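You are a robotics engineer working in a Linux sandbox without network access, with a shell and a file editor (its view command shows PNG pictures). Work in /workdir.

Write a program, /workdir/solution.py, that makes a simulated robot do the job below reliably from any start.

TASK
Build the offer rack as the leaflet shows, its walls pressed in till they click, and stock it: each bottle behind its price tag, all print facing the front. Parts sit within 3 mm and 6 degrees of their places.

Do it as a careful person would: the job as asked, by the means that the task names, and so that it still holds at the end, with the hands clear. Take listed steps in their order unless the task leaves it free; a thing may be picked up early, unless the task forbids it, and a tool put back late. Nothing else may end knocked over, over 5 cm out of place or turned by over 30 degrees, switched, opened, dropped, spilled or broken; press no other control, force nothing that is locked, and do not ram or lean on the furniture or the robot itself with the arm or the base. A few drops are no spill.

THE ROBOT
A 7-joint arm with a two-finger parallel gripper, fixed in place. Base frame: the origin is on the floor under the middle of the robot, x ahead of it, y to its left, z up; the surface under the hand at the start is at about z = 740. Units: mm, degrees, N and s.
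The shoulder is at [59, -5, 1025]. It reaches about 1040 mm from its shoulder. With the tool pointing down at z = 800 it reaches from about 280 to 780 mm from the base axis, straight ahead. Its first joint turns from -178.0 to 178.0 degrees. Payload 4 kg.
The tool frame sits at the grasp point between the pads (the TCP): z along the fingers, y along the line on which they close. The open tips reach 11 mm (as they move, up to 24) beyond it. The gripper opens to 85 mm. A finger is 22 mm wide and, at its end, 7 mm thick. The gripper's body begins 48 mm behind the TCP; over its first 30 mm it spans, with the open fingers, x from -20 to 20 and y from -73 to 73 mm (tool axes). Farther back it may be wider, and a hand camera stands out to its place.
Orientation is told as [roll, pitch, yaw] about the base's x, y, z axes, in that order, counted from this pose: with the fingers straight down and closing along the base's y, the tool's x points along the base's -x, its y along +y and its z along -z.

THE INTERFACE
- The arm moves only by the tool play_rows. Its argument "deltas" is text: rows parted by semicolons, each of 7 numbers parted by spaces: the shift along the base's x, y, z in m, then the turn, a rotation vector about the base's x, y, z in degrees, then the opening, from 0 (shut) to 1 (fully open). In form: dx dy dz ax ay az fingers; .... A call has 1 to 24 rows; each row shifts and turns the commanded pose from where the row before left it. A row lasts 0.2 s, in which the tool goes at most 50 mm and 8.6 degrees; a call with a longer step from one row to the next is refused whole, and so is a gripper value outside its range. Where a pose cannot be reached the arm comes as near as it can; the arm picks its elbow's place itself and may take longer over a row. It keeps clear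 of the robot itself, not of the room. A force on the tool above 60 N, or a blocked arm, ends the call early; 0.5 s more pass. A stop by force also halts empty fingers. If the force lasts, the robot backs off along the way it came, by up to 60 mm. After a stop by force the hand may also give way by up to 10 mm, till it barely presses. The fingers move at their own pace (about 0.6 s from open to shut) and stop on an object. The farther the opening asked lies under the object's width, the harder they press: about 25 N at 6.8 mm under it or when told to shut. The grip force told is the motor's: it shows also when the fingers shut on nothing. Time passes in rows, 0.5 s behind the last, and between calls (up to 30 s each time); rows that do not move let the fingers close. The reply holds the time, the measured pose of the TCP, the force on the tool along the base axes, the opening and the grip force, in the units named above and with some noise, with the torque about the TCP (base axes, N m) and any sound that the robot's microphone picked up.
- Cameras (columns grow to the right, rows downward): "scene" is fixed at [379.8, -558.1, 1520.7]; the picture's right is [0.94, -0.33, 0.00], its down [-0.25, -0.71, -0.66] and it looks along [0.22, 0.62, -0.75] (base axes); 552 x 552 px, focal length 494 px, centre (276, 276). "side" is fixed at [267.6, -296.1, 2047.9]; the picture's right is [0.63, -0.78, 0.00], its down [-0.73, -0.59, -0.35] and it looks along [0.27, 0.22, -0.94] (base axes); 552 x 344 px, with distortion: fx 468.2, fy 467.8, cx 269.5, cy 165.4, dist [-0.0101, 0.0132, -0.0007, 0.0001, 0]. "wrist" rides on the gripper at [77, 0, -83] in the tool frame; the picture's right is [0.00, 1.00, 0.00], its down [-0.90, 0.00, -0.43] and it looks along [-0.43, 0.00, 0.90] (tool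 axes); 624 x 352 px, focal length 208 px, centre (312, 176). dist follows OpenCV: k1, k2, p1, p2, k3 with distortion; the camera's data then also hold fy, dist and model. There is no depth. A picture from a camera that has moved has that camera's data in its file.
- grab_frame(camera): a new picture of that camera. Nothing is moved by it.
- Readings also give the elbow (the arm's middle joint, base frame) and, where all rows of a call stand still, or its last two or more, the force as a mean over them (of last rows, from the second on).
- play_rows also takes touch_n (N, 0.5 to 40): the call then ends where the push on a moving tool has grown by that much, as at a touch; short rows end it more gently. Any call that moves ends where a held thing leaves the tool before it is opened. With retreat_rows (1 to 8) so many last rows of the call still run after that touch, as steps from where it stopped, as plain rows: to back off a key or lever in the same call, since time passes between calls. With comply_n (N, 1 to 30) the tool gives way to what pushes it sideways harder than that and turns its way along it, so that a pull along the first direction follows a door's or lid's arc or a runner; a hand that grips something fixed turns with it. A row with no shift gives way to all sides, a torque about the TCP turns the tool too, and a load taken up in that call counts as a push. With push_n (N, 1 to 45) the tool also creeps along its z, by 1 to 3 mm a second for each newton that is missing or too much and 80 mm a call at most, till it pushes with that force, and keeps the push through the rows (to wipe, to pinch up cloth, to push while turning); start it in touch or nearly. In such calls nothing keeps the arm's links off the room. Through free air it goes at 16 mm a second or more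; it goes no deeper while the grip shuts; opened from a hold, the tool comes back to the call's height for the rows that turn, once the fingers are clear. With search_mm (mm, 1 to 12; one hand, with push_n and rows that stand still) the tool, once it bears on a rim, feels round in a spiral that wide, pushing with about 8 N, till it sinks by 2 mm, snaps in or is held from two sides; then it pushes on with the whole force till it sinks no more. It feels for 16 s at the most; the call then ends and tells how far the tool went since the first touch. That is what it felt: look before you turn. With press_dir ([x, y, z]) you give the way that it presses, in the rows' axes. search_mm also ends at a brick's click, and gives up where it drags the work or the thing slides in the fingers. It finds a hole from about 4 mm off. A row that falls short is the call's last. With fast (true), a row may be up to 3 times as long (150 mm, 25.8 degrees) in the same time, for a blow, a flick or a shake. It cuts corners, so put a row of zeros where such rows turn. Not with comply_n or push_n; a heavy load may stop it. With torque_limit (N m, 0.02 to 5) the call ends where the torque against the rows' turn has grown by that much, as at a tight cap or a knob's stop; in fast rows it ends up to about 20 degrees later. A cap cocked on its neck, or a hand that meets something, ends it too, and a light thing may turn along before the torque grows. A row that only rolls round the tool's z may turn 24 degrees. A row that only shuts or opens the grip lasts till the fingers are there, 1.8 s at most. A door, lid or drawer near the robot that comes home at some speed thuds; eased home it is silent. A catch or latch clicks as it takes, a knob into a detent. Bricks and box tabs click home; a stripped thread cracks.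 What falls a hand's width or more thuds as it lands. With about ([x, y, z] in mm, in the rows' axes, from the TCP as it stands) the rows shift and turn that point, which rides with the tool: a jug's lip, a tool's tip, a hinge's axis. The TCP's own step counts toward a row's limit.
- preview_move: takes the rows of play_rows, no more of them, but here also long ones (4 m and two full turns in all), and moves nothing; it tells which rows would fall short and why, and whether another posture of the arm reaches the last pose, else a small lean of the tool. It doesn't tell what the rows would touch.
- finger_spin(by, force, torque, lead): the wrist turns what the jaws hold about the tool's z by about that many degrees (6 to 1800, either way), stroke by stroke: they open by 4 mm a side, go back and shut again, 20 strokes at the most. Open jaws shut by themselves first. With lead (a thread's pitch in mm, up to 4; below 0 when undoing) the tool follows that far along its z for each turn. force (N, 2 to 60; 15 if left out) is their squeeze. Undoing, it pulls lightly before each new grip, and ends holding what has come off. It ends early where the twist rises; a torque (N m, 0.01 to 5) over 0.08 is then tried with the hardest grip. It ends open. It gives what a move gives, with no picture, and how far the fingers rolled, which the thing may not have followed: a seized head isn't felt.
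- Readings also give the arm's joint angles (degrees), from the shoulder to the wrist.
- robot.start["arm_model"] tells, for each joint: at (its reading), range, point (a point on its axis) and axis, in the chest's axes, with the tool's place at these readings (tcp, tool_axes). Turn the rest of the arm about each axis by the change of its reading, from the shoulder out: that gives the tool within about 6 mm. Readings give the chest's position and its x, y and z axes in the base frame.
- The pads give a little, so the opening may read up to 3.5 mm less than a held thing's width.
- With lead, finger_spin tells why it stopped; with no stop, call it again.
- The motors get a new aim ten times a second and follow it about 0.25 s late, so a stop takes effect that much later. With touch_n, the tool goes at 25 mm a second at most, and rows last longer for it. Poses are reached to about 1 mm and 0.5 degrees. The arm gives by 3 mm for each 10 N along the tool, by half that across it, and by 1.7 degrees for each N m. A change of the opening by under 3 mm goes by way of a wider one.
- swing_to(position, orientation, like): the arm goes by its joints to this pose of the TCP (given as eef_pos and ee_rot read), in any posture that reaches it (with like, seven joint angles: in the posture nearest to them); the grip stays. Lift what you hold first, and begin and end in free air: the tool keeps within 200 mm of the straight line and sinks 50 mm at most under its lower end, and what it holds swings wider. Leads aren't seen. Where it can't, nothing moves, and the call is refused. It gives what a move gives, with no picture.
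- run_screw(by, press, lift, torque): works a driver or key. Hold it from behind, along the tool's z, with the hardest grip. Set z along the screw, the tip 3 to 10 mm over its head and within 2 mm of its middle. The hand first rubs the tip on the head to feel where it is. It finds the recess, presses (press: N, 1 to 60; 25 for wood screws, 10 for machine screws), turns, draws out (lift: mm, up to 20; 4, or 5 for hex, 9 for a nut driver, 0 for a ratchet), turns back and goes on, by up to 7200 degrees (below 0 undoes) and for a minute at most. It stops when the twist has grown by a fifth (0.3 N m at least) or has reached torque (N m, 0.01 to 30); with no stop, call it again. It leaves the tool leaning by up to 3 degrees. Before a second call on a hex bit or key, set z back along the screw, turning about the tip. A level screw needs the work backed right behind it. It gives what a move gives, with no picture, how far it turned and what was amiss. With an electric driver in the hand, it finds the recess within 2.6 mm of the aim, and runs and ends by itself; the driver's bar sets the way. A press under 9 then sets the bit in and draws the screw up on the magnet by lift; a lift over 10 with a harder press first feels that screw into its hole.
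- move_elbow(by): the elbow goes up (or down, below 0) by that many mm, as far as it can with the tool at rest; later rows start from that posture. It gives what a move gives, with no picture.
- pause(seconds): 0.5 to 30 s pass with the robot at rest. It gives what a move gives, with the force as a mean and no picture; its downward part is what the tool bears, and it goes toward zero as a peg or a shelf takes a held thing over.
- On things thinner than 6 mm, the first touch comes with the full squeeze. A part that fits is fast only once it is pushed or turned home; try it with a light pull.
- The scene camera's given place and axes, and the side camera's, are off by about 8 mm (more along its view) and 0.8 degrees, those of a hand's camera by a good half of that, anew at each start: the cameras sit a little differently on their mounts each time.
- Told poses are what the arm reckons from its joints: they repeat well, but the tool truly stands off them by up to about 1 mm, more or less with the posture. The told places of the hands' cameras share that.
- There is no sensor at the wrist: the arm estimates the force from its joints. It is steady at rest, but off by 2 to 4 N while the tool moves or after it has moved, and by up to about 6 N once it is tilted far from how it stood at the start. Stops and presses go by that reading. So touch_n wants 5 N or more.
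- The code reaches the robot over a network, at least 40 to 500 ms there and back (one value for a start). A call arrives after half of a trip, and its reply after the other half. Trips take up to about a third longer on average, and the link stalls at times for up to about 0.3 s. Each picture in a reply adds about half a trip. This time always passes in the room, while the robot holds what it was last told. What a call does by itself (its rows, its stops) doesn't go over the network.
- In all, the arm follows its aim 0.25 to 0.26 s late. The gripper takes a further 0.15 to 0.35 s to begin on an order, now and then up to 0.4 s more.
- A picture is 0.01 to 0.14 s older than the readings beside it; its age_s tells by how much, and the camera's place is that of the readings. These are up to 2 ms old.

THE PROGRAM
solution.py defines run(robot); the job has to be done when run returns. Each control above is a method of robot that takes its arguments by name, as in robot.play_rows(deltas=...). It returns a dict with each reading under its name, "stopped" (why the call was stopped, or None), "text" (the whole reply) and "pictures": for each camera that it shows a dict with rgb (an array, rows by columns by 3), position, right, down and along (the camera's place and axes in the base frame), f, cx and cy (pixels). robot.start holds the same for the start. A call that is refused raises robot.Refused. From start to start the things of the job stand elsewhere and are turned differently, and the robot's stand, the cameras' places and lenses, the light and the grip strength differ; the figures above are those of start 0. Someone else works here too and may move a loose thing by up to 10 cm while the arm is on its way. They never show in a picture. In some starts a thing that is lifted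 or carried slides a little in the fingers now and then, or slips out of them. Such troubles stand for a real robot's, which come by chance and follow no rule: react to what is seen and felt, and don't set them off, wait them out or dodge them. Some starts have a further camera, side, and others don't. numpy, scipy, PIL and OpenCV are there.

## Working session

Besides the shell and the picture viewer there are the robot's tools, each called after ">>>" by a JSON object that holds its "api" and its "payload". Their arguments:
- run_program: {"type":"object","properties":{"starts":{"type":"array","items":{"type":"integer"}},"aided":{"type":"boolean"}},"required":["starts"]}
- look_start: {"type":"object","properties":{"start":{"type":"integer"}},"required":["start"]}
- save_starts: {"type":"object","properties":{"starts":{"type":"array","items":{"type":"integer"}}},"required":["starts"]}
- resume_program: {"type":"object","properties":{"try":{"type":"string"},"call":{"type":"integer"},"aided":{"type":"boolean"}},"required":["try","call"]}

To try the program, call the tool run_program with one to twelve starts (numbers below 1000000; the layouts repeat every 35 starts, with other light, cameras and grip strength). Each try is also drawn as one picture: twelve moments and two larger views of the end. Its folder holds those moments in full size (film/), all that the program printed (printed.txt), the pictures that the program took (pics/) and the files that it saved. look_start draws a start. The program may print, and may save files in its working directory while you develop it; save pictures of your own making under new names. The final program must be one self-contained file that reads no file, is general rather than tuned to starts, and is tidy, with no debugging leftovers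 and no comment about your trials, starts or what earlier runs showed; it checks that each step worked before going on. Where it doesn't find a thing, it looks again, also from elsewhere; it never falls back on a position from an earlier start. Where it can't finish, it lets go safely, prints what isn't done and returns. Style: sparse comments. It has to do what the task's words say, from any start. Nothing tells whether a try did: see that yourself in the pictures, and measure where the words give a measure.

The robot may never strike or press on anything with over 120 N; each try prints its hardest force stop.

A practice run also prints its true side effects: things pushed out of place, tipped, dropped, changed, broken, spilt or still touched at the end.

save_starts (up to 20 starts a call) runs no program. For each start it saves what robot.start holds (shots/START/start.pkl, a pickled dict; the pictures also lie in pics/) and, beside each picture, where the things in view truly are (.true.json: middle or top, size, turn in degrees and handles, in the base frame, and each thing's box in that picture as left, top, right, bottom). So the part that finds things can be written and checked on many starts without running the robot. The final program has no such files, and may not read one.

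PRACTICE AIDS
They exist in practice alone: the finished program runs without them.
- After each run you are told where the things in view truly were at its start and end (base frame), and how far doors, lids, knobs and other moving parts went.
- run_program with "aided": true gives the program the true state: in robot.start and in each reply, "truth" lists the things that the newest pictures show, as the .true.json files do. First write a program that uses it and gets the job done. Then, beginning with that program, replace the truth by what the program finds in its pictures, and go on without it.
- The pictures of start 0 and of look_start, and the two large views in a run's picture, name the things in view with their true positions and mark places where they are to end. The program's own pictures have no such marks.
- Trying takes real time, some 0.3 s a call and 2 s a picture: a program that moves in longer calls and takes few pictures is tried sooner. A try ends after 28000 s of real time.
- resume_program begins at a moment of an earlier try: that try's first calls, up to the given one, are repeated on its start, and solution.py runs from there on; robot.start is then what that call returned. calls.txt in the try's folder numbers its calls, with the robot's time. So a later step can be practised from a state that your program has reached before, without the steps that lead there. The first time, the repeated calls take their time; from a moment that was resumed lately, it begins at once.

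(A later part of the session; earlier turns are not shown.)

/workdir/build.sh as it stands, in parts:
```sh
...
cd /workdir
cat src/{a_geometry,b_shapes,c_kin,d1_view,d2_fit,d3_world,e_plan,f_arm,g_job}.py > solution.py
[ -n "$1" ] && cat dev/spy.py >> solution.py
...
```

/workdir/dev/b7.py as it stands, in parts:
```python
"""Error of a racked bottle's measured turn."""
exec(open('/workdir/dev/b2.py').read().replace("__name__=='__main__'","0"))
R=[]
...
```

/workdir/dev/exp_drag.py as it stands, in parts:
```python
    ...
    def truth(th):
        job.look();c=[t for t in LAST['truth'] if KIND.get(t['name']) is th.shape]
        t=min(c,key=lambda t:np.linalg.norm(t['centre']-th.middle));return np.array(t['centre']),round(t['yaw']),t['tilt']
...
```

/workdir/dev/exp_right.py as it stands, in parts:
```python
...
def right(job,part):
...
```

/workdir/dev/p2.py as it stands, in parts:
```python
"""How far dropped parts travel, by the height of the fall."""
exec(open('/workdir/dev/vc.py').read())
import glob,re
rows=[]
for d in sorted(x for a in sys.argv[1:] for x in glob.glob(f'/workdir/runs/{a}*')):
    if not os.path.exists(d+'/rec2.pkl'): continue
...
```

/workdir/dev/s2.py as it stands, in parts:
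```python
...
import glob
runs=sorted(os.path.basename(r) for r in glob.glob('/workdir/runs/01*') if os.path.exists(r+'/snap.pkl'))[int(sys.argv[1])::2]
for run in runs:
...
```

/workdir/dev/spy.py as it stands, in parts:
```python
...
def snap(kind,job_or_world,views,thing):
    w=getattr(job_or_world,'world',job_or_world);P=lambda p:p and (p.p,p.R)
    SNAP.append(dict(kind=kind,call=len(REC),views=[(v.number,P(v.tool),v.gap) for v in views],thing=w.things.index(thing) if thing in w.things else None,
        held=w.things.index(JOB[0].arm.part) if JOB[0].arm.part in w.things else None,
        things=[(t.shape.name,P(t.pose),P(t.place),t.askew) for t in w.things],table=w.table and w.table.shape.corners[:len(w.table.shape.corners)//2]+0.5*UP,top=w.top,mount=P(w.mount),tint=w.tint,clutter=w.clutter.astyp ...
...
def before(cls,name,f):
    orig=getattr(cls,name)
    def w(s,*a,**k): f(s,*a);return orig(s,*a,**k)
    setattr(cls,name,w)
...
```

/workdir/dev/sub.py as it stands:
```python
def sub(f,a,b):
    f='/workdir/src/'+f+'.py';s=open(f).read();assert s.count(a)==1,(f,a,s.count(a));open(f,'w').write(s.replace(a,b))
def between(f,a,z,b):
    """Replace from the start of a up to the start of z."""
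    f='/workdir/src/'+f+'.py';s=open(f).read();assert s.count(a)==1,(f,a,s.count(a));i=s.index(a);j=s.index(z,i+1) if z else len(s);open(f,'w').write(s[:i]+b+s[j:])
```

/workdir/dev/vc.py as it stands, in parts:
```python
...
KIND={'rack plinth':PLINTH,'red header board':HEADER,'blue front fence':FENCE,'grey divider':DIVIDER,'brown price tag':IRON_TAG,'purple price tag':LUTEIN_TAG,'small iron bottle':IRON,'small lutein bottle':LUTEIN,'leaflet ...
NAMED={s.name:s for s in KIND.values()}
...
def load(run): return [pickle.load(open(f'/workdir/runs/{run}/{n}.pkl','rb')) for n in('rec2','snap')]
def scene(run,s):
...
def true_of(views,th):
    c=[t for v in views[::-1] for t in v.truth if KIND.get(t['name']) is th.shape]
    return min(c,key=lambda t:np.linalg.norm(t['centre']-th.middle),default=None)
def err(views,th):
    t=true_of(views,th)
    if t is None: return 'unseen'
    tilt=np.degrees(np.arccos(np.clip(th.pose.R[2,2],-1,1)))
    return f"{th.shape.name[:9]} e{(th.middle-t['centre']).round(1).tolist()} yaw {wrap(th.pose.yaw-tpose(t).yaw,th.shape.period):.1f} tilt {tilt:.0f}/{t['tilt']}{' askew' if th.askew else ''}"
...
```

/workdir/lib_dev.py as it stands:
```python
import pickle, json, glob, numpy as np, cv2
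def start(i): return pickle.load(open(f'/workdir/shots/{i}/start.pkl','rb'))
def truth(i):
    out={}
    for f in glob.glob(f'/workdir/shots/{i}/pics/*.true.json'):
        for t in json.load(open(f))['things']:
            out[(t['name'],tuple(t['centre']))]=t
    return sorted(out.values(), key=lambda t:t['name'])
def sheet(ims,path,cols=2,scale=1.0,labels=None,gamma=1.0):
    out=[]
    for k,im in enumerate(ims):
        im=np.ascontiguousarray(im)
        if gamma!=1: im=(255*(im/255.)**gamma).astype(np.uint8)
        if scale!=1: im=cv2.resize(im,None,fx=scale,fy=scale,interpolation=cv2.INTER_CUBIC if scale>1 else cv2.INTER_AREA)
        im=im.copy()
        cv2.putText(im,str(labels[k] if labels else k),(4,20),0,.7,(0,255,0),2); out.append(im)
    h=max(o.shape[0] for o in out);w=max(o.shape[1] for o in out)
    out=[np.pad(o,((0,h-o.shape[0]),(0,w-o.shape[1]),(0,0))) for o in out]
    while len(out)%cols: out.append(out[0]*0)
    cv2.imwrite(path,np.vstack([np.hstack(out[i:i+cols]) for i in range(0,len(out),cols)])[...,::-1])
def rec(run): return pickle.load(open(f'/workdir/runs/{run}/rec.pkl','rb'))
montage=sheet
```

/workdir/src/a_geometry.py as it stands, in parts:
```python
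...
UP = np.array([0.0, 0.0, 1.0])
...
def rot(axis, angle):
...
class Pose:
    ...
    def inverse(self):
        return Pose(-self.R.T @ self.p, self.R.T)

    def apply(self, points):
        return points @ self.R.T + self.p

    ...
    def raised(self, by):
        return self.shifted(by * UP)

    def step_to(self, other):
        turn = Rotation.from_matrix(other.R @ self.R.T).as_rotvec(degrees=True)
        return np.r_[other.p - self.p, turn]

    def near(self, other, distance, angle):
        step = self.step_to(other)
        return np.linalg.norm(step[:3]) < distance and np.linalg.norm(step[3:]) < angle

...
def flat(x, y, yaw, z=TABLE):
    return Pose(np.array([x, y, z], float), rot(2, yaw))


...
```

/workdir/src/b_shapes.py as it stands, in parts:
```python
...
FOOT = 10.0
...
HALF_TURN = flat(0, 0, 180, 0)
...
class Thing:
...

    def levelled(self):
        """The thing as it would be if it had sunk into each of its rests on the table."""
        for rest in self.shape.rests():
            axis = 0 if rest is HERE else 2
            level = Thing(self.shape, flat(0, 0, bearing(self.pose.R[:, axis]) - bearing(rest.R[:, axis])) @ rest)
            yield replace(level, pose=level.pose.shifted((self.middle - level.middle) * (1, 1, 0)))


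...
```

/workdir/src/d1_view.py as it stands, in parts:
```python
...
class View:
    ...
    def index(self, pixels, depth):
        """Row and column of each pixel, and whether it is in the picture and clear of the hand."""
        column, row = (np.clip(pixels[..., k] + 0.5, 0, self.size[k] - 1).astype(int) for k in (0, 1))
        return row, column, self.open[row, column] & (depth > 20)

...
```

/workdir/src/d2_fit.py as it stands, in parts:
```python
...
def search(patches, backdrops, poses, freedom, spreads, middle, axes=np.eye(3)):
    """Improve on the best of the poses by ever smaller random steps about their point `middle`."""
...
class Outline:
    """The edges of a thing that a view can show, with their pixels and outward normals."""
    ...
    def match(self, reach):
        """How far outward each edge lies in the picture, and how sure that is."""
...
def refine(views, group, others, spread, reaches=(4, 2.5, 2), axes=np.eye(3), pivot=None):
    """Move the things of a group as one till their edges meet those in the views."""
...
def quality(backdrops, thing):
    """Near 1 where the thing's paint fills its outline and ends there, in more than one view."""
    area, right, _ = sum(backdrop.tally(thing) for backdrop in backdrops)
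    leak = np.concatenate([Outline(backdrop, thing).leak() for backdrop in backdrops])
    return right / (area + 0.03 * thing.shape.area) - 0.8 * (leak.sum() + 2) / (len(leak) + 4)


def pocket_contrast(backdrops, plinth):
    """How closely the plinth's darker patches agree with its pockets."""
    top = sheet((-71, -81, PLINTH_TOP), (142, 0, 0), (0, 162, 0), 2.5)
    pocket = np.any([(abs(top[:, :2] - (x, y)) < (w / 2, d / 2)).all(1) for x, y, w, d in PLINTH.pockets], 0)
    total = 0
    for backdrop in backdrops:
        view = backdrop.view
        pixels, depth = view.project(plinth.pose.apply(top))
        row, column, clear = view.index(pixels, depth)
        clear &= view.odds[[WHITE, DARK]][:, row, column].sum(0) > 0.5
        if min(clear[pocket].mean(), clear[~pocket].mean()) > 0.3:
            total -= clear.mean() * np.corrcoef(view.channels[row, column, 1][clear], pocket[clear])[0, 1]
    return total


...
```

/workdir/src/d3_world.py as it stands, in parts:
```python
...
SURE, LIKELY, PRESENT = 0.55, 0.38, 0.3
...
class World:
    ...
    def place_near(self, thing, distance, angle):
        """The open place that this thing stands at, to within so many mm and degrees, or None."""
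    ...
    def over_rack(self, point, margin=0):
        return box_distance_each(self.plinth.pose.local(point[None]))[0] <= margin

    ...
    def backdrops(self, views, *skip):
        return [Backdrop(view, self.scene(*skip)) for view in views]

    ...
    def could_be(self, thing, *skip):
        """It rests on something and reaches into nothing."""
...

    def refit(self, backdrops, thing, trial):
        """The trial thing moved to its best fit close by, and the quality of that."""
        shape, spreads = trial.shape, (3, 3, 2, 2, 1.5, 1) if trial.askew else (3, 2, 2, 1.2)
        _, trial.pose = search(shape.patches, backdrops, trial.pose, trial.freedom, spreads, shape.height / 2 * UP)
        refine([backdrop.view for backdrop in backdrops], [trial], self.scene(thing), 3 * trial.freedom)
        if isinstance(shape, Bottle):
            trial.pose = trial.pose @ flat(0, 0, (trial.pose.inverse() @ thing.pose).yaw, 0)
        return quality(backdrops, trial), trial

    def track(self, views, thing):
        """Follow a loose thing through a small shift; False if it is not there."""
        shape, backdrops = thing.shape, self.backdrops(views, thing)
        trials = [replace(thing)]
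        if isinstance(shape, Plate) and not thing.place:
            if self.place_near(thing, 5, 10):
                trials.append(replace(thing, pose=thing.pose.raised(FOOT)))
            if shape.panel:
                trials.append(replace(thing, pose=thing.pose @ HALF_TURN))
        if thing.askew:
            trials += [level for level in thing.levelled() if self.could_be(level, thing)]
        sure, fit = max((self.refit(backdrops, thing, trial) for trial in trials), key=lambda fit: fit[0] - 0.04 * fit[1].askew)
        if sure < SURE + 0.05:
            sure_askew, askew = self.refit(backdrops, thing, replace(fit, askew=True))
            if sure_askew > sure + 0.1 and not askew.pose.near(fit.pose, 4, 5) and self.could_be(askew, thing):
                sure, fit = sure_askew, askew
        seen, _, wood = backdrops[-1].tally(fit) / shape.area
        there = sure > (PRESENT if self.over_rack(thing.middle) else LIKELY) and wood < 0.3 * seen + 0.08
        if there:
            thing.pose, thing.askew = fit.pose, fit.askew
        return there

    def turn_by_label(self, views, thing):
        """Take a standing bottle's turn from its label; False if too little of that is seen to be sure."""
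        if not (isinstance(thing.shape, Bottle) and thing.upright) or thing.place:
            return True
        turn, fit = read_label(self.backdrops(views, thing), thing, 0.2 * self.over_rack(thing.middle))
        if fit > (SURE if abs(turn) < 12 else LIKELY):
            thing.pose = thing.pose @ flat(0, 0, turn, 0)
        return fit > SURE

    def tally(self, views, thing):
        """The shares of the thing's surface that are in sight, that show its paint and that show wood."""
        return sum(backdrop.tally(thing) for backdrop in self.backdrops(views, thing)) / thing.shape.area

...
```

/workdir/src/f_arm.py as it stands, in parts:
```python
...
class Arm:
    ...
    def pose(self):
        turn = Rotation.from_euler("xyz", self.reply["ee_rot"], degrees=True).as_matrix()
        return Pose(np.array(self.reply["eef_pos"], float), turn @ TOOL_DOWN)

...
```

```bash
cd /workdir && cat > dev/f1.py <<'E'
"""Fallen things in recorded close views: the tracked pose against the truth."""
exec(open('/workdir/dev/vc.py').read())
import glob
def cases(args):
    for run in sorted(os.path.basename(r) for a in args for r in glob.glob(f'/workdir/runs/{a}*') if os.path.exists(r+'/snap.pkl')):
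        last=None;n=0
        for s in load(run)[1]:
            if s['kind']!='confirm' or s['held'] is not None or s['thing'] is None or len(s['views'])!=2: continue
            name,p,pl,a=s['things'][s['thing']]
            if name=='plinth': continue
            T=[t for k,_,_ in s['views'] for t in load(run)[0][k][1].get('truth',[]) if KIND.get(t['name']) is NAMED[name]]
            mid=Pose(*p).apply(NAMED[name].height/2*UP)
            t=min(T,key=lambda t:np.linalg.norm(t['centre']-mid),default=None)
            if t is None or np.linalg.norm(t['centre']-mid)>40 or (t['tilt']<4 and not a and p[1][2,2]>.99): continue
            if last and last[0]==name and np.linalg.norm(np.subtract(t['centre'],last[1]))<6:
                n+=1
                if n>1: continue
            else: n=0
            last=name,t['centre']
            yield run,s
def closeness(backdrops,thing):
    outlines=[o for o in (Outline(b,thing) for b in backdrops) if len(o.points)]
    if not outlines: return 0
    offsets,weights=np.hstack([o.match(2) for o in outlines])
    return np.sqrt(weights*np.hstack([o.length for o in outlines]))@np.exp(-(offsets/1.3)**2)/(sum(o.length.sum() for o in outlines)+2)
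if __name__=='__main__':
    for run,s in cases(sys.argv[1:]):
        w,views,th,_=scene(run,s);t0=time.time();before=th.pose
        ok=w.track(views,th);b=w.backdrops(views,th);t=true_of(views,th)
        e=np.linalg.norm(th.middle-t['centre']);tilt=np.degrees(np.arccos(np.clip(th.pose.R[2,2],-1,1)))
        bad=not ok or e>3.5 or abs(tilt-t['tilt'])>5
        print('BAD' if bad else '   ',run[:3],run[-3:],s['call'],ok,err(views,th),f"q {quality(b,th):.2f} c {closeness(b,th):.2f} turned {np.linalg.norm(before.step_to(th.pose)[3:]):.0f} z{t['centre'][2]-740:.0f} {time.time()-t0:.1f}s",flush=True)
E
export OMP_NUM_THREADS=1; (python3 dev/f1.py 015 016 > /tmp/f1a.txt 2>&1 &); python3 dev/f1.py 017 018 > /tmp/f1b.txt 2>&1; sleep 3; cat /tmp/f1a.txt /tmp/f1b.txt > /tmp/f1_old.txt; wc -l /tmp/f1_old.txt; grep BAD /tmp/f1_old.txt; grep -v BAD /tmp/f1_old.txt | awk '{for(i=1;i<=NF;i++) if($i=="c") printf "%s:%s/%s ", substr($5,1,3), $(i-1), $(i+1)}'
```

```text
106 /tmp/f1_old.txt
BAD 015 109 387 True iron pric e[3.8, -7.1, -1.1] yaw 0.7 tilt 100/100 q 0.61 c 0.21 turned 3 z5 0.1s
BAD 015 112 92 True front fen e[0.9, -1.8, -4.1] yaw 0.3 tilt 79/61 askew q 0.57 c 0.38 turned 18 z16 0.1s
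BAD 015 112 127 True front fen e[1.2, -1.2, -4.5] yaw 0.2 tilt 77/61 askew q 0.57 c 0.38 turned 19 z16 0.1s
BAD 015 112 204 True front fen e[-7.1, -2.6, 0.4] yaw 0.1 tilt 97/98 q 0.69 c 0.29 turned 39 z4 0.1s
BAD 017 127 56 True header bo e[-1.5, 2.5, -5.0] yaw 0.3 tilt 93/90 q 0.58 c 0.15 turned 0 z24 0.1s
BAD 017 127 73 True header bo e[-0.7, 1.2, -5.0] yaw 0.2 tilt 93/90 q 0.62 c 0.21 turned 0 z24 0.1s
BAD 017 135 148 True divider e[-9.7, 5.4, -21.4] yaw -11.7 tilt 95/60 q 0.55 c 0.12 turned 1 z48 0.1s
BAD 017 135 185 True divider e[3.0, -3.0, -24.4] yaw 3.3 tilt 95/38 q 0.49 c 0.12 turned 10 z51 0.1s
BAD 017 135 218 True divider e[-4.3, 3.2, -3.9] yaw 10.0 tilt 18/22 askew q 0.57 c 0.15 turned 19 z50 0.1s
BAD 018 140 282 True divider e[-1.1, -0.1, -13.4] yaw -0.8 tilt 95/62 q 0.62 c 0.22 turned 0 z18 0.1s
BAD 018 140 309 True divider e[-1.3, 0.1, -13.4] yaw -0.3 tilt 95/62 q 0.63 c 0.25 turned 0 z18 0.1s
BAD 018 140 385 True divider e[-1.8, 0.7, -3.2] yaw -2.1 tilt 74/67 askew q 0.65 c 0.26 turned 23 z16 0.1s
BAD 018 140 421 True divider e[-0.4, 0.6, -11.4] yaw -0.8 tilt 95/68 q 0.55 c 0.25 turned 0 z16 0.1s
BAD 018 142 112 True divider e[5.6, 3.5, 8.4] yaw -2.8 tilt 74/79 askew q 0.65 c 0.13 turned 22 z11 0.1s
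BAD 018 142 147 True divider e[6.5, 3.3, 6.8] yaw -5.6 tilt 83/79 askew q 0.65 c 0.16 turned 16 z11 0.1s
BAD 018 142 256 True divider e[3.0, 2.5, 6.3] yaw 4.8 tilt 85/81 askew q 0.67 c 0.18 turned 15 z11 0.1s
BAD 018 163 345 True divider e[-0.8, 0.0, 7.9] yaw 1.5 tilt 4/180 askew q 0.72 c 0.36 turned 4 z28 0.1s
BAD 018 163 378 True divider e[0.1, 0.7, 3.3] yaw -0.8 tilt 85/95 askew q 0.73 c 0.30 turned 10 z4 0.1s
BAD 018 163 395 True divider e[-0.9, -1.0, 0.4] yaw -0.2 tilt 82/95 askew q 0.72 c 0.42 turned 6 z4 0.1s
BAD 018 163 421 True divider e[-0.9, -0.7, -0.2] yaw -0.4 tilt 82/95 askew q 0.73 c 0.44 turned 1 z4 0.1s
BAD 018 163 478 True divider e[-0.8, -0.1, 1.0] yaw -0.6 tilt 88/95 askew q 0.74 c 0.34 turned 6 z4 0.1s
BAD 018 163 505 True divider e[-0.9, -0.3, 1.0] yaw -0.5 tilt 87/95 askew q 0.73 c 0.35 turned 5 z4 0.1s
BAD 018 163 520 True divider e[-0.4, -1.4, -0.4] yaw -0.6 tilt 82/95 askew q 0.73 c 0.44 turned 0 z4 0.1s
BAD 018 163 535 True divider e[-0.6, 0.0, 2.5] yaw 1.8 tilt 86/95 askew q 0.70 c 0.28 turned 6 z4 0.1s
BAD 018 163 1065 True divider e[3.1, -1.8, 0.6] yaw 0.1 tilt 95/95 q 0.56 c 0.20 turned 0 z4 0.1s
hea:0.63/0.60 hea:0.63/0.60 hea:0.79/0.34 hea:0.79/0.35 div:0.77/0.47 div:0.76/0.47 div:0.72/0.41 div:0.68/0.52 iro:0.88/0.54 iro:0.91/0.52 iro:0.57/0.33 iro:0.61/0.42 iro:0.47/0.38 iro:0.61/0.40 fro:0.83/0.44 fro:0.87/0.56 div:0.75/0.50 iro:0.67/0.39 iro:0.59/0.41 hea:0.82/0.36 iro:0.62/0.36 div:0.80/0.56 div:0.78/0.45 div:0.85/0.48 div:0.76/0.45 div:0.79/0.49 div:0.77/0.43 div:0.76/0.46 div:0.73/0.50 iro:0.53/0.34 iro:0.67/0.41 lut:0.56/0.33 div:0.83/0.52 div:0.74/0.46 iro:0.52/0.43 iro:0.66/0.43 iro:0.68/0.42 iro:0.68/0.49 lut:0.67/0.46 fro:0.85/0.54 lut:0.58/0.49 div:0.86/0.46 fro:0.84/0.56 fro:0.75/0.58 lut:0.61/0.43 iro:0.45/0.36 iro:0.51/0.37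 fro:0.79/0.50 div:0.72/0.35 lut:0.55/0.33 fro:0.75/0.51 lut:0.47/0.32 lut:0.62/0.45 div:0.43/0.30 iro:0.85/0.59 iro:0.68/0.36 div:0.76/0.47 div:0.62/0.23 div:0.63/0.24 div:0.56/0.28 fro:0.85/0.60 div:0.79/0.62 div:0.76/0.61 div:0.64/0.67 div:0.62/0.65 iro:0.53/0.42 iro:0.47/0.37 div:0.67/0.42 div:0.72/0.46 div:0.75/0.38 iro:0.49/0.33 hea:0.78/0.41 div:0.88/0.50 div:0.64/0.52 div:0.70/0.44 div:0.80/0.47 lut:0.57/0.34 div:0.61/0.28 div:0.62/0.29 div:0.60/0.25 div:0.63/0.26 
```

```bash
cd /workdir && python3 - <<'E'
exec(open('/workdir/dev/sub.py').read())
sub('d2_fit','''def pocket_contrast(''','''def closeness(backdrops, thing):
    """How closely the thing's outline runs along edges in the views: about a half if it is right."""
    outlines = [Outline(backdrop, thing) for backdrop in backdrops]
    met = 0
    for outline in outlines:
        if len(outline.points):
            offsets, weights = outline.match(2)
            met += np.sqrt(weights * outline.length) @ np.exp(-(offsets / 1.3) ** 2)
    return met / (sum(outline.length.sum() for outline in outlines) + 2)


def pocket_contrast(''')
sub('b_shapes','''    def levelled(self):
''','''    def tumbled(self, R):
        """The thing turned about its middle, in its own axes."""
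        middle = self.shape.height / 2 * UP
        return Thing(self.shape, self.pose @ Pose(middle - R @ middle, R), askew=True)

    def levelled(self):
''')
between('d3_world','''    def refit(self''','''    def turn_by_label''','''    def refit(self, backdrops, thing, trial):
        """The trial thing moved to its best fit close by, and the merit of that."""
        shape, spreads = trial.shape, (3, 3, 2, 2, 1.5, 1) if trial.askew else (3, 2, 2, 1.2)
        _, trial.pose = search(shape.patches, backdrops, trial.pose, trial.freedom, spreads, shape.height / 2 * UP)
        for _ in range(1 + 2 * trial.askew):
            refine([backdrop.view for backdrop in backdrops], [trial], self.scene(thing), 3 * trial.freedom)
        if isinstance(shape, Bottle):
            trial.pose = trial.pose @ flat(0, 0, (trial.pose.inverse() @ thing.pose).yaw, 0)
        return quality(backdrops, trial) + closeness(backdrops, trial), trial

    def settle(self, backdrops, thing, merit, fit):
        """Try whether a thing that fits poorly leans on something, or lies the other way round."""
        flips = (0, 180) if isinstance(fit.shape, Plate) and not fit.upright else (0,)
        tilts = (0, -20, 20, -40, 40) if isinstance(fit.shape, Plate) else (0,)
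        trials = [fit.tumbled(rot(1, flip) @ rot(0, tilt)) for flip, tilt in product(flips, tilts)]
        fits = [self.refit(backdrops, thing, trial) for trial in trials]
        best = max(fits, key=itemgetter(0))[1]
        fits += [self.refit(backdrops, thing, level) for level in best.levelled() if level.pose.near(best.pose, 30, 30)]
        fits = [(gain - 0.1 * other.askew, other) for gain, other in fits
                if not other.pose.near(fit.pose, 4, 5) and self.could_be(other, thing)]
        return max([(merit + 0.05, fit), *fits], key=itemgetter(0))[1]

    def track(self, views, thing):
        """Follow a loose thing through a small shift; False if it is not there."""
        shape, backdrops = thing.shape, self.backdrops(views, thing)
        trials = [replace(thing)]
        if isinstance(shape, Plate) and not thing.place:
            if self.place_near(thing, 5, 10):
                trials.append(replace(thing, pose=thing.pose.raised(FOOT)))
            if shape.panel:
                trials.append(replace(thing, pose=thing.pose @ HALF_TURN))
        if thing.askew:
            trials += [level for level in thing.levelled() if self.could_be(level, thing)]
        fits = (self.refit(backdrops, thing, trial) for trial in trials)
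        merit, fit = max(((merit - 0.1 * fit.askew, fit) for merit, fit in fits), key=itemgetter(0))
        if merit < (0.9 if fit.upright else 1.15) and not thing.place:
            fit = self.settle(backdrops, thing, merit, fit)
        seen, _, wood = backdrops[-1].tally(fit) / shape.area
        there = quality(backdrops, fit) > (PRESENT if self.over_rack(thing.middle) else LIKELY) and wood < 0.3 * seen + 0.08
        if there:
            thing.pose, thing.askew = fit.pose, fit.askew
        return there

''')
s=open('/workdir/dev/f1.py').read()
a=s.index('def closeness');b=s.index("if __name__")
open('/workdir/dev/f1.py','w').write(s[:a]+s[b:])
E
cat > dev/f1.sh <<'E'
#!/bin/bash
cd /workdir; export OMP_NUM_THREADS=1; python3 dev/f1.py 015 016 017 > /tmp/f1a.txt 2>&1 & python3 dev/f1.py 018 019 02 > /tmp/f1b.txt 2>&1; wait; cat /tmp/f1a.txt /tmp/f1b.txt > /tmp/f1.txt; wc -l /tmp/f1.txt; grep -E "BAD|rror" /tmp/f1.txt; echo; grep -v BAD /tmp/f1.txt | grep -E "askew|turned [0-9][0-9]| c 0.[012]"
E
chmod +x dev/f1.sh; dev/f1.sh
```

```text
106 /tmp/f1.txt
BAD 017 127 56 True header bo e[-0.5, 1.2, -5.0] yaw 0.2 tilt 93/90 q 0.64 c 0.20 turned 0 z24 0.5s
BAD 017 135 148 True divider e[-12.8, 12.7, -2.0] yaw -5.6 tilt 133/60 askew q 0.54 c 0.26 turned 171 z48 0.4s
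BAD 017 135 185 True divider e[-1.3, 6.4, -14.4] yaw 6.2 tilt 131/38 askew q 0.58 c 0.19 turned 163 z51 0.4s
BAD 017 135 218 True divider e[-2.9, -0.5, -3.1] yaw -5.4 tilt 53/22 askew q 0.46 c 0.27 turned 55 z50 0.2s
BAD 018 140 282 True divider e[-1.5, -0.2, -13.4] yaw -0.2 tilt 95/62 q 0.61 c 0.24 turned 0 z18 0.4s
BAD 018 142 112 True divider e[0.1, -0.3, 0.5] yaw -0.8 tilt 73/79 askew q 0.69 c 0.26 turned 22 z11 0.4s
BAD 018 142 147 True divider e[1.3, 1.2, 1.2] yaw -2.0 tilt 108/79 askew q 0.72 c 0.20 turned 178 z11 0.4s
BAD 018 163 345 True divider e[1.0, 1.4, 4.9] yaw 0.0 tilt 2/180 askew q 0.76 c 0.43 turned 3 z28 0.2s

    015 107 197 True header bo e[-0.2, -1.5, 0.2] yaw 0.2 tilt 92/92 askew q 0.63 c 0.60 turned 0 z21 0.7s
    015 107 238 True header bo e[-0.1, -1.5, 0.2] yaw 0.2 tilt 92/92 askew q 0.63 c 0.60 turned 0 z21 0.6s
    015 108 55 True header bo e[0.4, 1.9, -0.3] yaw -0.2 tilt 77/77 askew q 0.79 c 0.34 turned 16 z32 0.5s
    015 108 84 True header bo e[0.5, 1.7, -0.2] yaw -0.2 tilt 77/77 askew q 0.79 c 0.35 turned 16 z32 0.5s
    015 112 92 True front fen e[-0.5, 0.2, 0.6] yaw 0.2 tilt 59/61 askew q 0.73 c 0.63 turned 38 z16 0.4s
    015 112 127 True front fen e[0.2, 0.8, -0.4] yaw 0.2 tilt 59/61 askew q 0.73 c 0.66 turned 37 z16 0.4s
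    015 112 204 True front fen e[-0.2, 0.9, 0.4] yaw 0.1 tilt 97/98 q 0.83 c 0.45 turned 39 z4 0.1s
    015 112 234 True front fen e[-0.1, 0.9, 0.4] yaw 0.2 tilt 97/98 q 0.83 c 0.44 turned 33 z4 0.1s
    015 112 249 True front fen e[0.0, -0.0, -0.1] yaw 0.4 tilt 100/98 askew q 0.88 c 0.65 turned 20 z4 0.1s
    017 121 572 True iron pric e[-0.8, 0.6, -1.1] yaw -0.9 tilt 100/100 q 0.59 c 0.27 turned 1 z5 0.4s
    017 127 73 True header bo e[-1.0, 0.6, 0.0] yaw 0.3 tilt 90/90 askew q 0.70 c 0.39 turned 3 z24 0.5s
    017 129 134 True front fen e[-0.6, -0.0, 0.7] yaw 0.2 tilt 87/89 askew q 0.75 c 0.58 turned 3 z14 0.1s
    017 130 86 True front fen e[1.1, 0.3, 0.9] yaw 0.3 tilt 91/92 askew q 0.79 c 0.50 turned 17 z20 0.4s
    018 140 309 True divider e[-1.2, -0.4, -0.1] yaw 0.4 tilt 62/62 askew q 0.66 c 0.44 turned 33 z18 0.4s
    018 140 385 True divider e[-1.1, -0.7, 0.2] yaw 0.6 tilt 66/67 askew q 0.70 c 0.54 turned 29 z16 0.4s
    018 140 421 True divider e[-0.5, -0.1, -0.3] yaw -0.4 tilt 67/68 askew q 0.69 c 0.52 turned 28 z16 0.4s
    018 140 562 True divider e[-0.5, -0.2, 0.6] yaw 0.3 tilt 95/95 q 0.67 c 0.51 turned 180 z4 0.4s
    018 140 601 True divider e[-1.0, 0.0, 0.6] yaw 0.1 tilt 95/95 q 0.66 c 0.56 turned 180 z4 0.4s
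    018 140 639 True divider e[-0.7, -0.4, 0.6] yaw -0.2 tilt 95/95 q 0.63 c 0.55 turned 179 z4 0.4s
    018 142 256 True divider e[0.3, -1.2, -0.5] yaw 9.2 tilt 82/81 askew q 0.66 c 0.34 turned 13 z11 0.4s
    018 142 281 True divider e[0.1, 0.6, 0.6] yaw 0.4 tilt 95/95 q 0.71 c 0.48 turned 12 z4 0.1s
    018 144 56 True header bo e[-0.3, -0.2, 0.9] yaw -0.0 tilt 107/106 askew q 0.78 c 0.42 turned 0 z27 0.6s
    018 163 378 True divider e[0.8, 0.4, 0.6] yaw -0.2 tilt 95/95 q 0.78 c 0.47 turned 180 z4 0.4s
    018 163 395 True divider e[0.2, 0.6, 0.6] yaw -0.6 tilt 95/95 q 0.78 c 0.51 turned 180 z4 0.5s
    018 163 421 True divider e[0.1, 0.8, 0.6] yaw -0.4 tilt 95/95 q 0.81 c 0.59 turned 180 z4 0.4s
    018 163 478 True divider e[0.1, 0.8, 0.6] yaw -0.3 tilt 95/95 q 0.79 c 0.60 turned 180 z4 0.4s
    018 163 505 True divider e[0.1, 0.7, 0.6] yaw -0.4 tilt 95/95 q 0.81 c 0.59 turned 180 z4 0.4s
    018 163 520 True divider e[0.6, 0.1, 0.6] yaw -0.4 tilt 95/95 q 0.81 c 0.60 turned 180 z4 0.4s
    018 163 535 True divider e[-0.0, 0.1, 0.6] yaw 0.5 tilt 95/95 q 0.76 c 0.57 turned 180 z4 0.4s
    018 163 566 True divider e[-0.2, 0.6, 0.6] yaw 0.2 tilt 95/95 q 0.77 c 0.57 turned 180 z4 0.4s
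    018 163 908 True divider e[-0.1, 0.6, 0.6] yaw -0.6 tilt 95/95 q 0.78 c 0.58 turned 180 z4 0.4s
    018 163 946 True divider e[0.7, 0.7, 0.6] yaw -0.2 tilt 95/95 q 0.77 c 0.51 turned 180 z4 0.4s
    018 163 1065 True divider e[0.1, 0.3, 0.6] yaw 0.0 tilt 95/95 q 0.80 c 0.53 turned 180 z4 0.4s
    018 163 1102 True divider e[0.1, 0.4, 0.6] yaw 0.2 tilt 95/95 q 0.78 c 0.51 turned 180 z4 0.4s
```

```bash
cd /workdir && ls && wc -l src/*.py && cat build.sh && ls dev runs | head -300
```

```text
build.sh
build_exp.sh
build_true.sh
dev
lib_dev.py
pics
runs
shots
solution.py
src
src_old
src_old2
src_old3
src_old4
src_old5
src_old6
start0
   142 src/a_geometry.py
   273 src/b_shapes.py
   106 src/c_kin.py
   135 src/d1_view.py
   251 src/d2_fit.py
   388 src/d3_world.py
   537 src/e_plan.py
   166 src/f_arm.py
   355 src/g_job.py
  2353 total
#!/bin/bash
# usage: build.sh [dev|stress]
cd /workdir
cat src/{a_geometry,b_shapes,c_kin,d1_view,d2_fit,d3_world,e_plan,f_arm,g_job}.py > solution.py
[ -n "$1" ] && cat dev/spy.py >> solution.py
[ "$1" = stress ] && cat dev/stress.py >> solution.py
python3 -c "compile(open('solution.py').read(),'solution.py','exec')" && wc -l solution.py
dev:
b1.py
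b2.py
b3.py
b4.py
b5.py
b6.py
b7.py
cal.pkl
exp_base.py
exp_drag.py
exp_rake.py
exp_right.py
f1.py
f1.sh
fake.py
grip.py
labels.pkl
leaf.py
lg.sh
measure.py
measure2.py
p1.py
p2.py
pix.npz
replay.py
s1.py
s2.py
slips.py
spy.py
stress.py
study.py
sub.py
true_world.py
v0.py
v1.py
v10.py
v11.py
v12.py
v12s.py
v13.py
v2.py
v3.py
v4.py
v5.py
v6.py
v7.py
v8.py
v9.py
vb.py
vc.py
w1.py
w2.py
w3.py
w4.py
w5.py
w6.py
x1.py
x2.py
x3.py
y1.py
y2.py
y3.py
z1.py

runs:
002_start1
004_start0
005_start0
006_start0
007_start0
008_start2
008_start21
008_start26
008_start27
008_start3
008_start7
009_start0
009_start19
009_start24
010_start101
010_start102
010_start103
010_start104
010_start105
010_start106
010_start107
010_start108
010_start109
010_start110
010_start111
010_start112
011_start13
011_start2
011_start23
011_start31
011_start4
011_start5
011_start6
011_start9
012_start16
012_start23
012_start31
012_start33
012_start4
012_start6
013_start101
013_start102
013_start103
013_start104
013_start105
013_start106
014_start101
014_start102
015_start107
015_start108
015_start109
015_start110
015_start111
015_start112
015_start113
015_start114
016_start115
016_start116
016_start117
016_start118
016_start119
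016_start120
016_start121
016_start122
016_start123
016_start124
016_start125
016_start133
017_start121
017_start126
017_start127
017_start128
017_start129
017_start130
017_start131
017_start132
017_start134
017_start135
018_start140
018_start141
018_start142
018_start143
018_start144
018_start162
018_start163
018_start167
```

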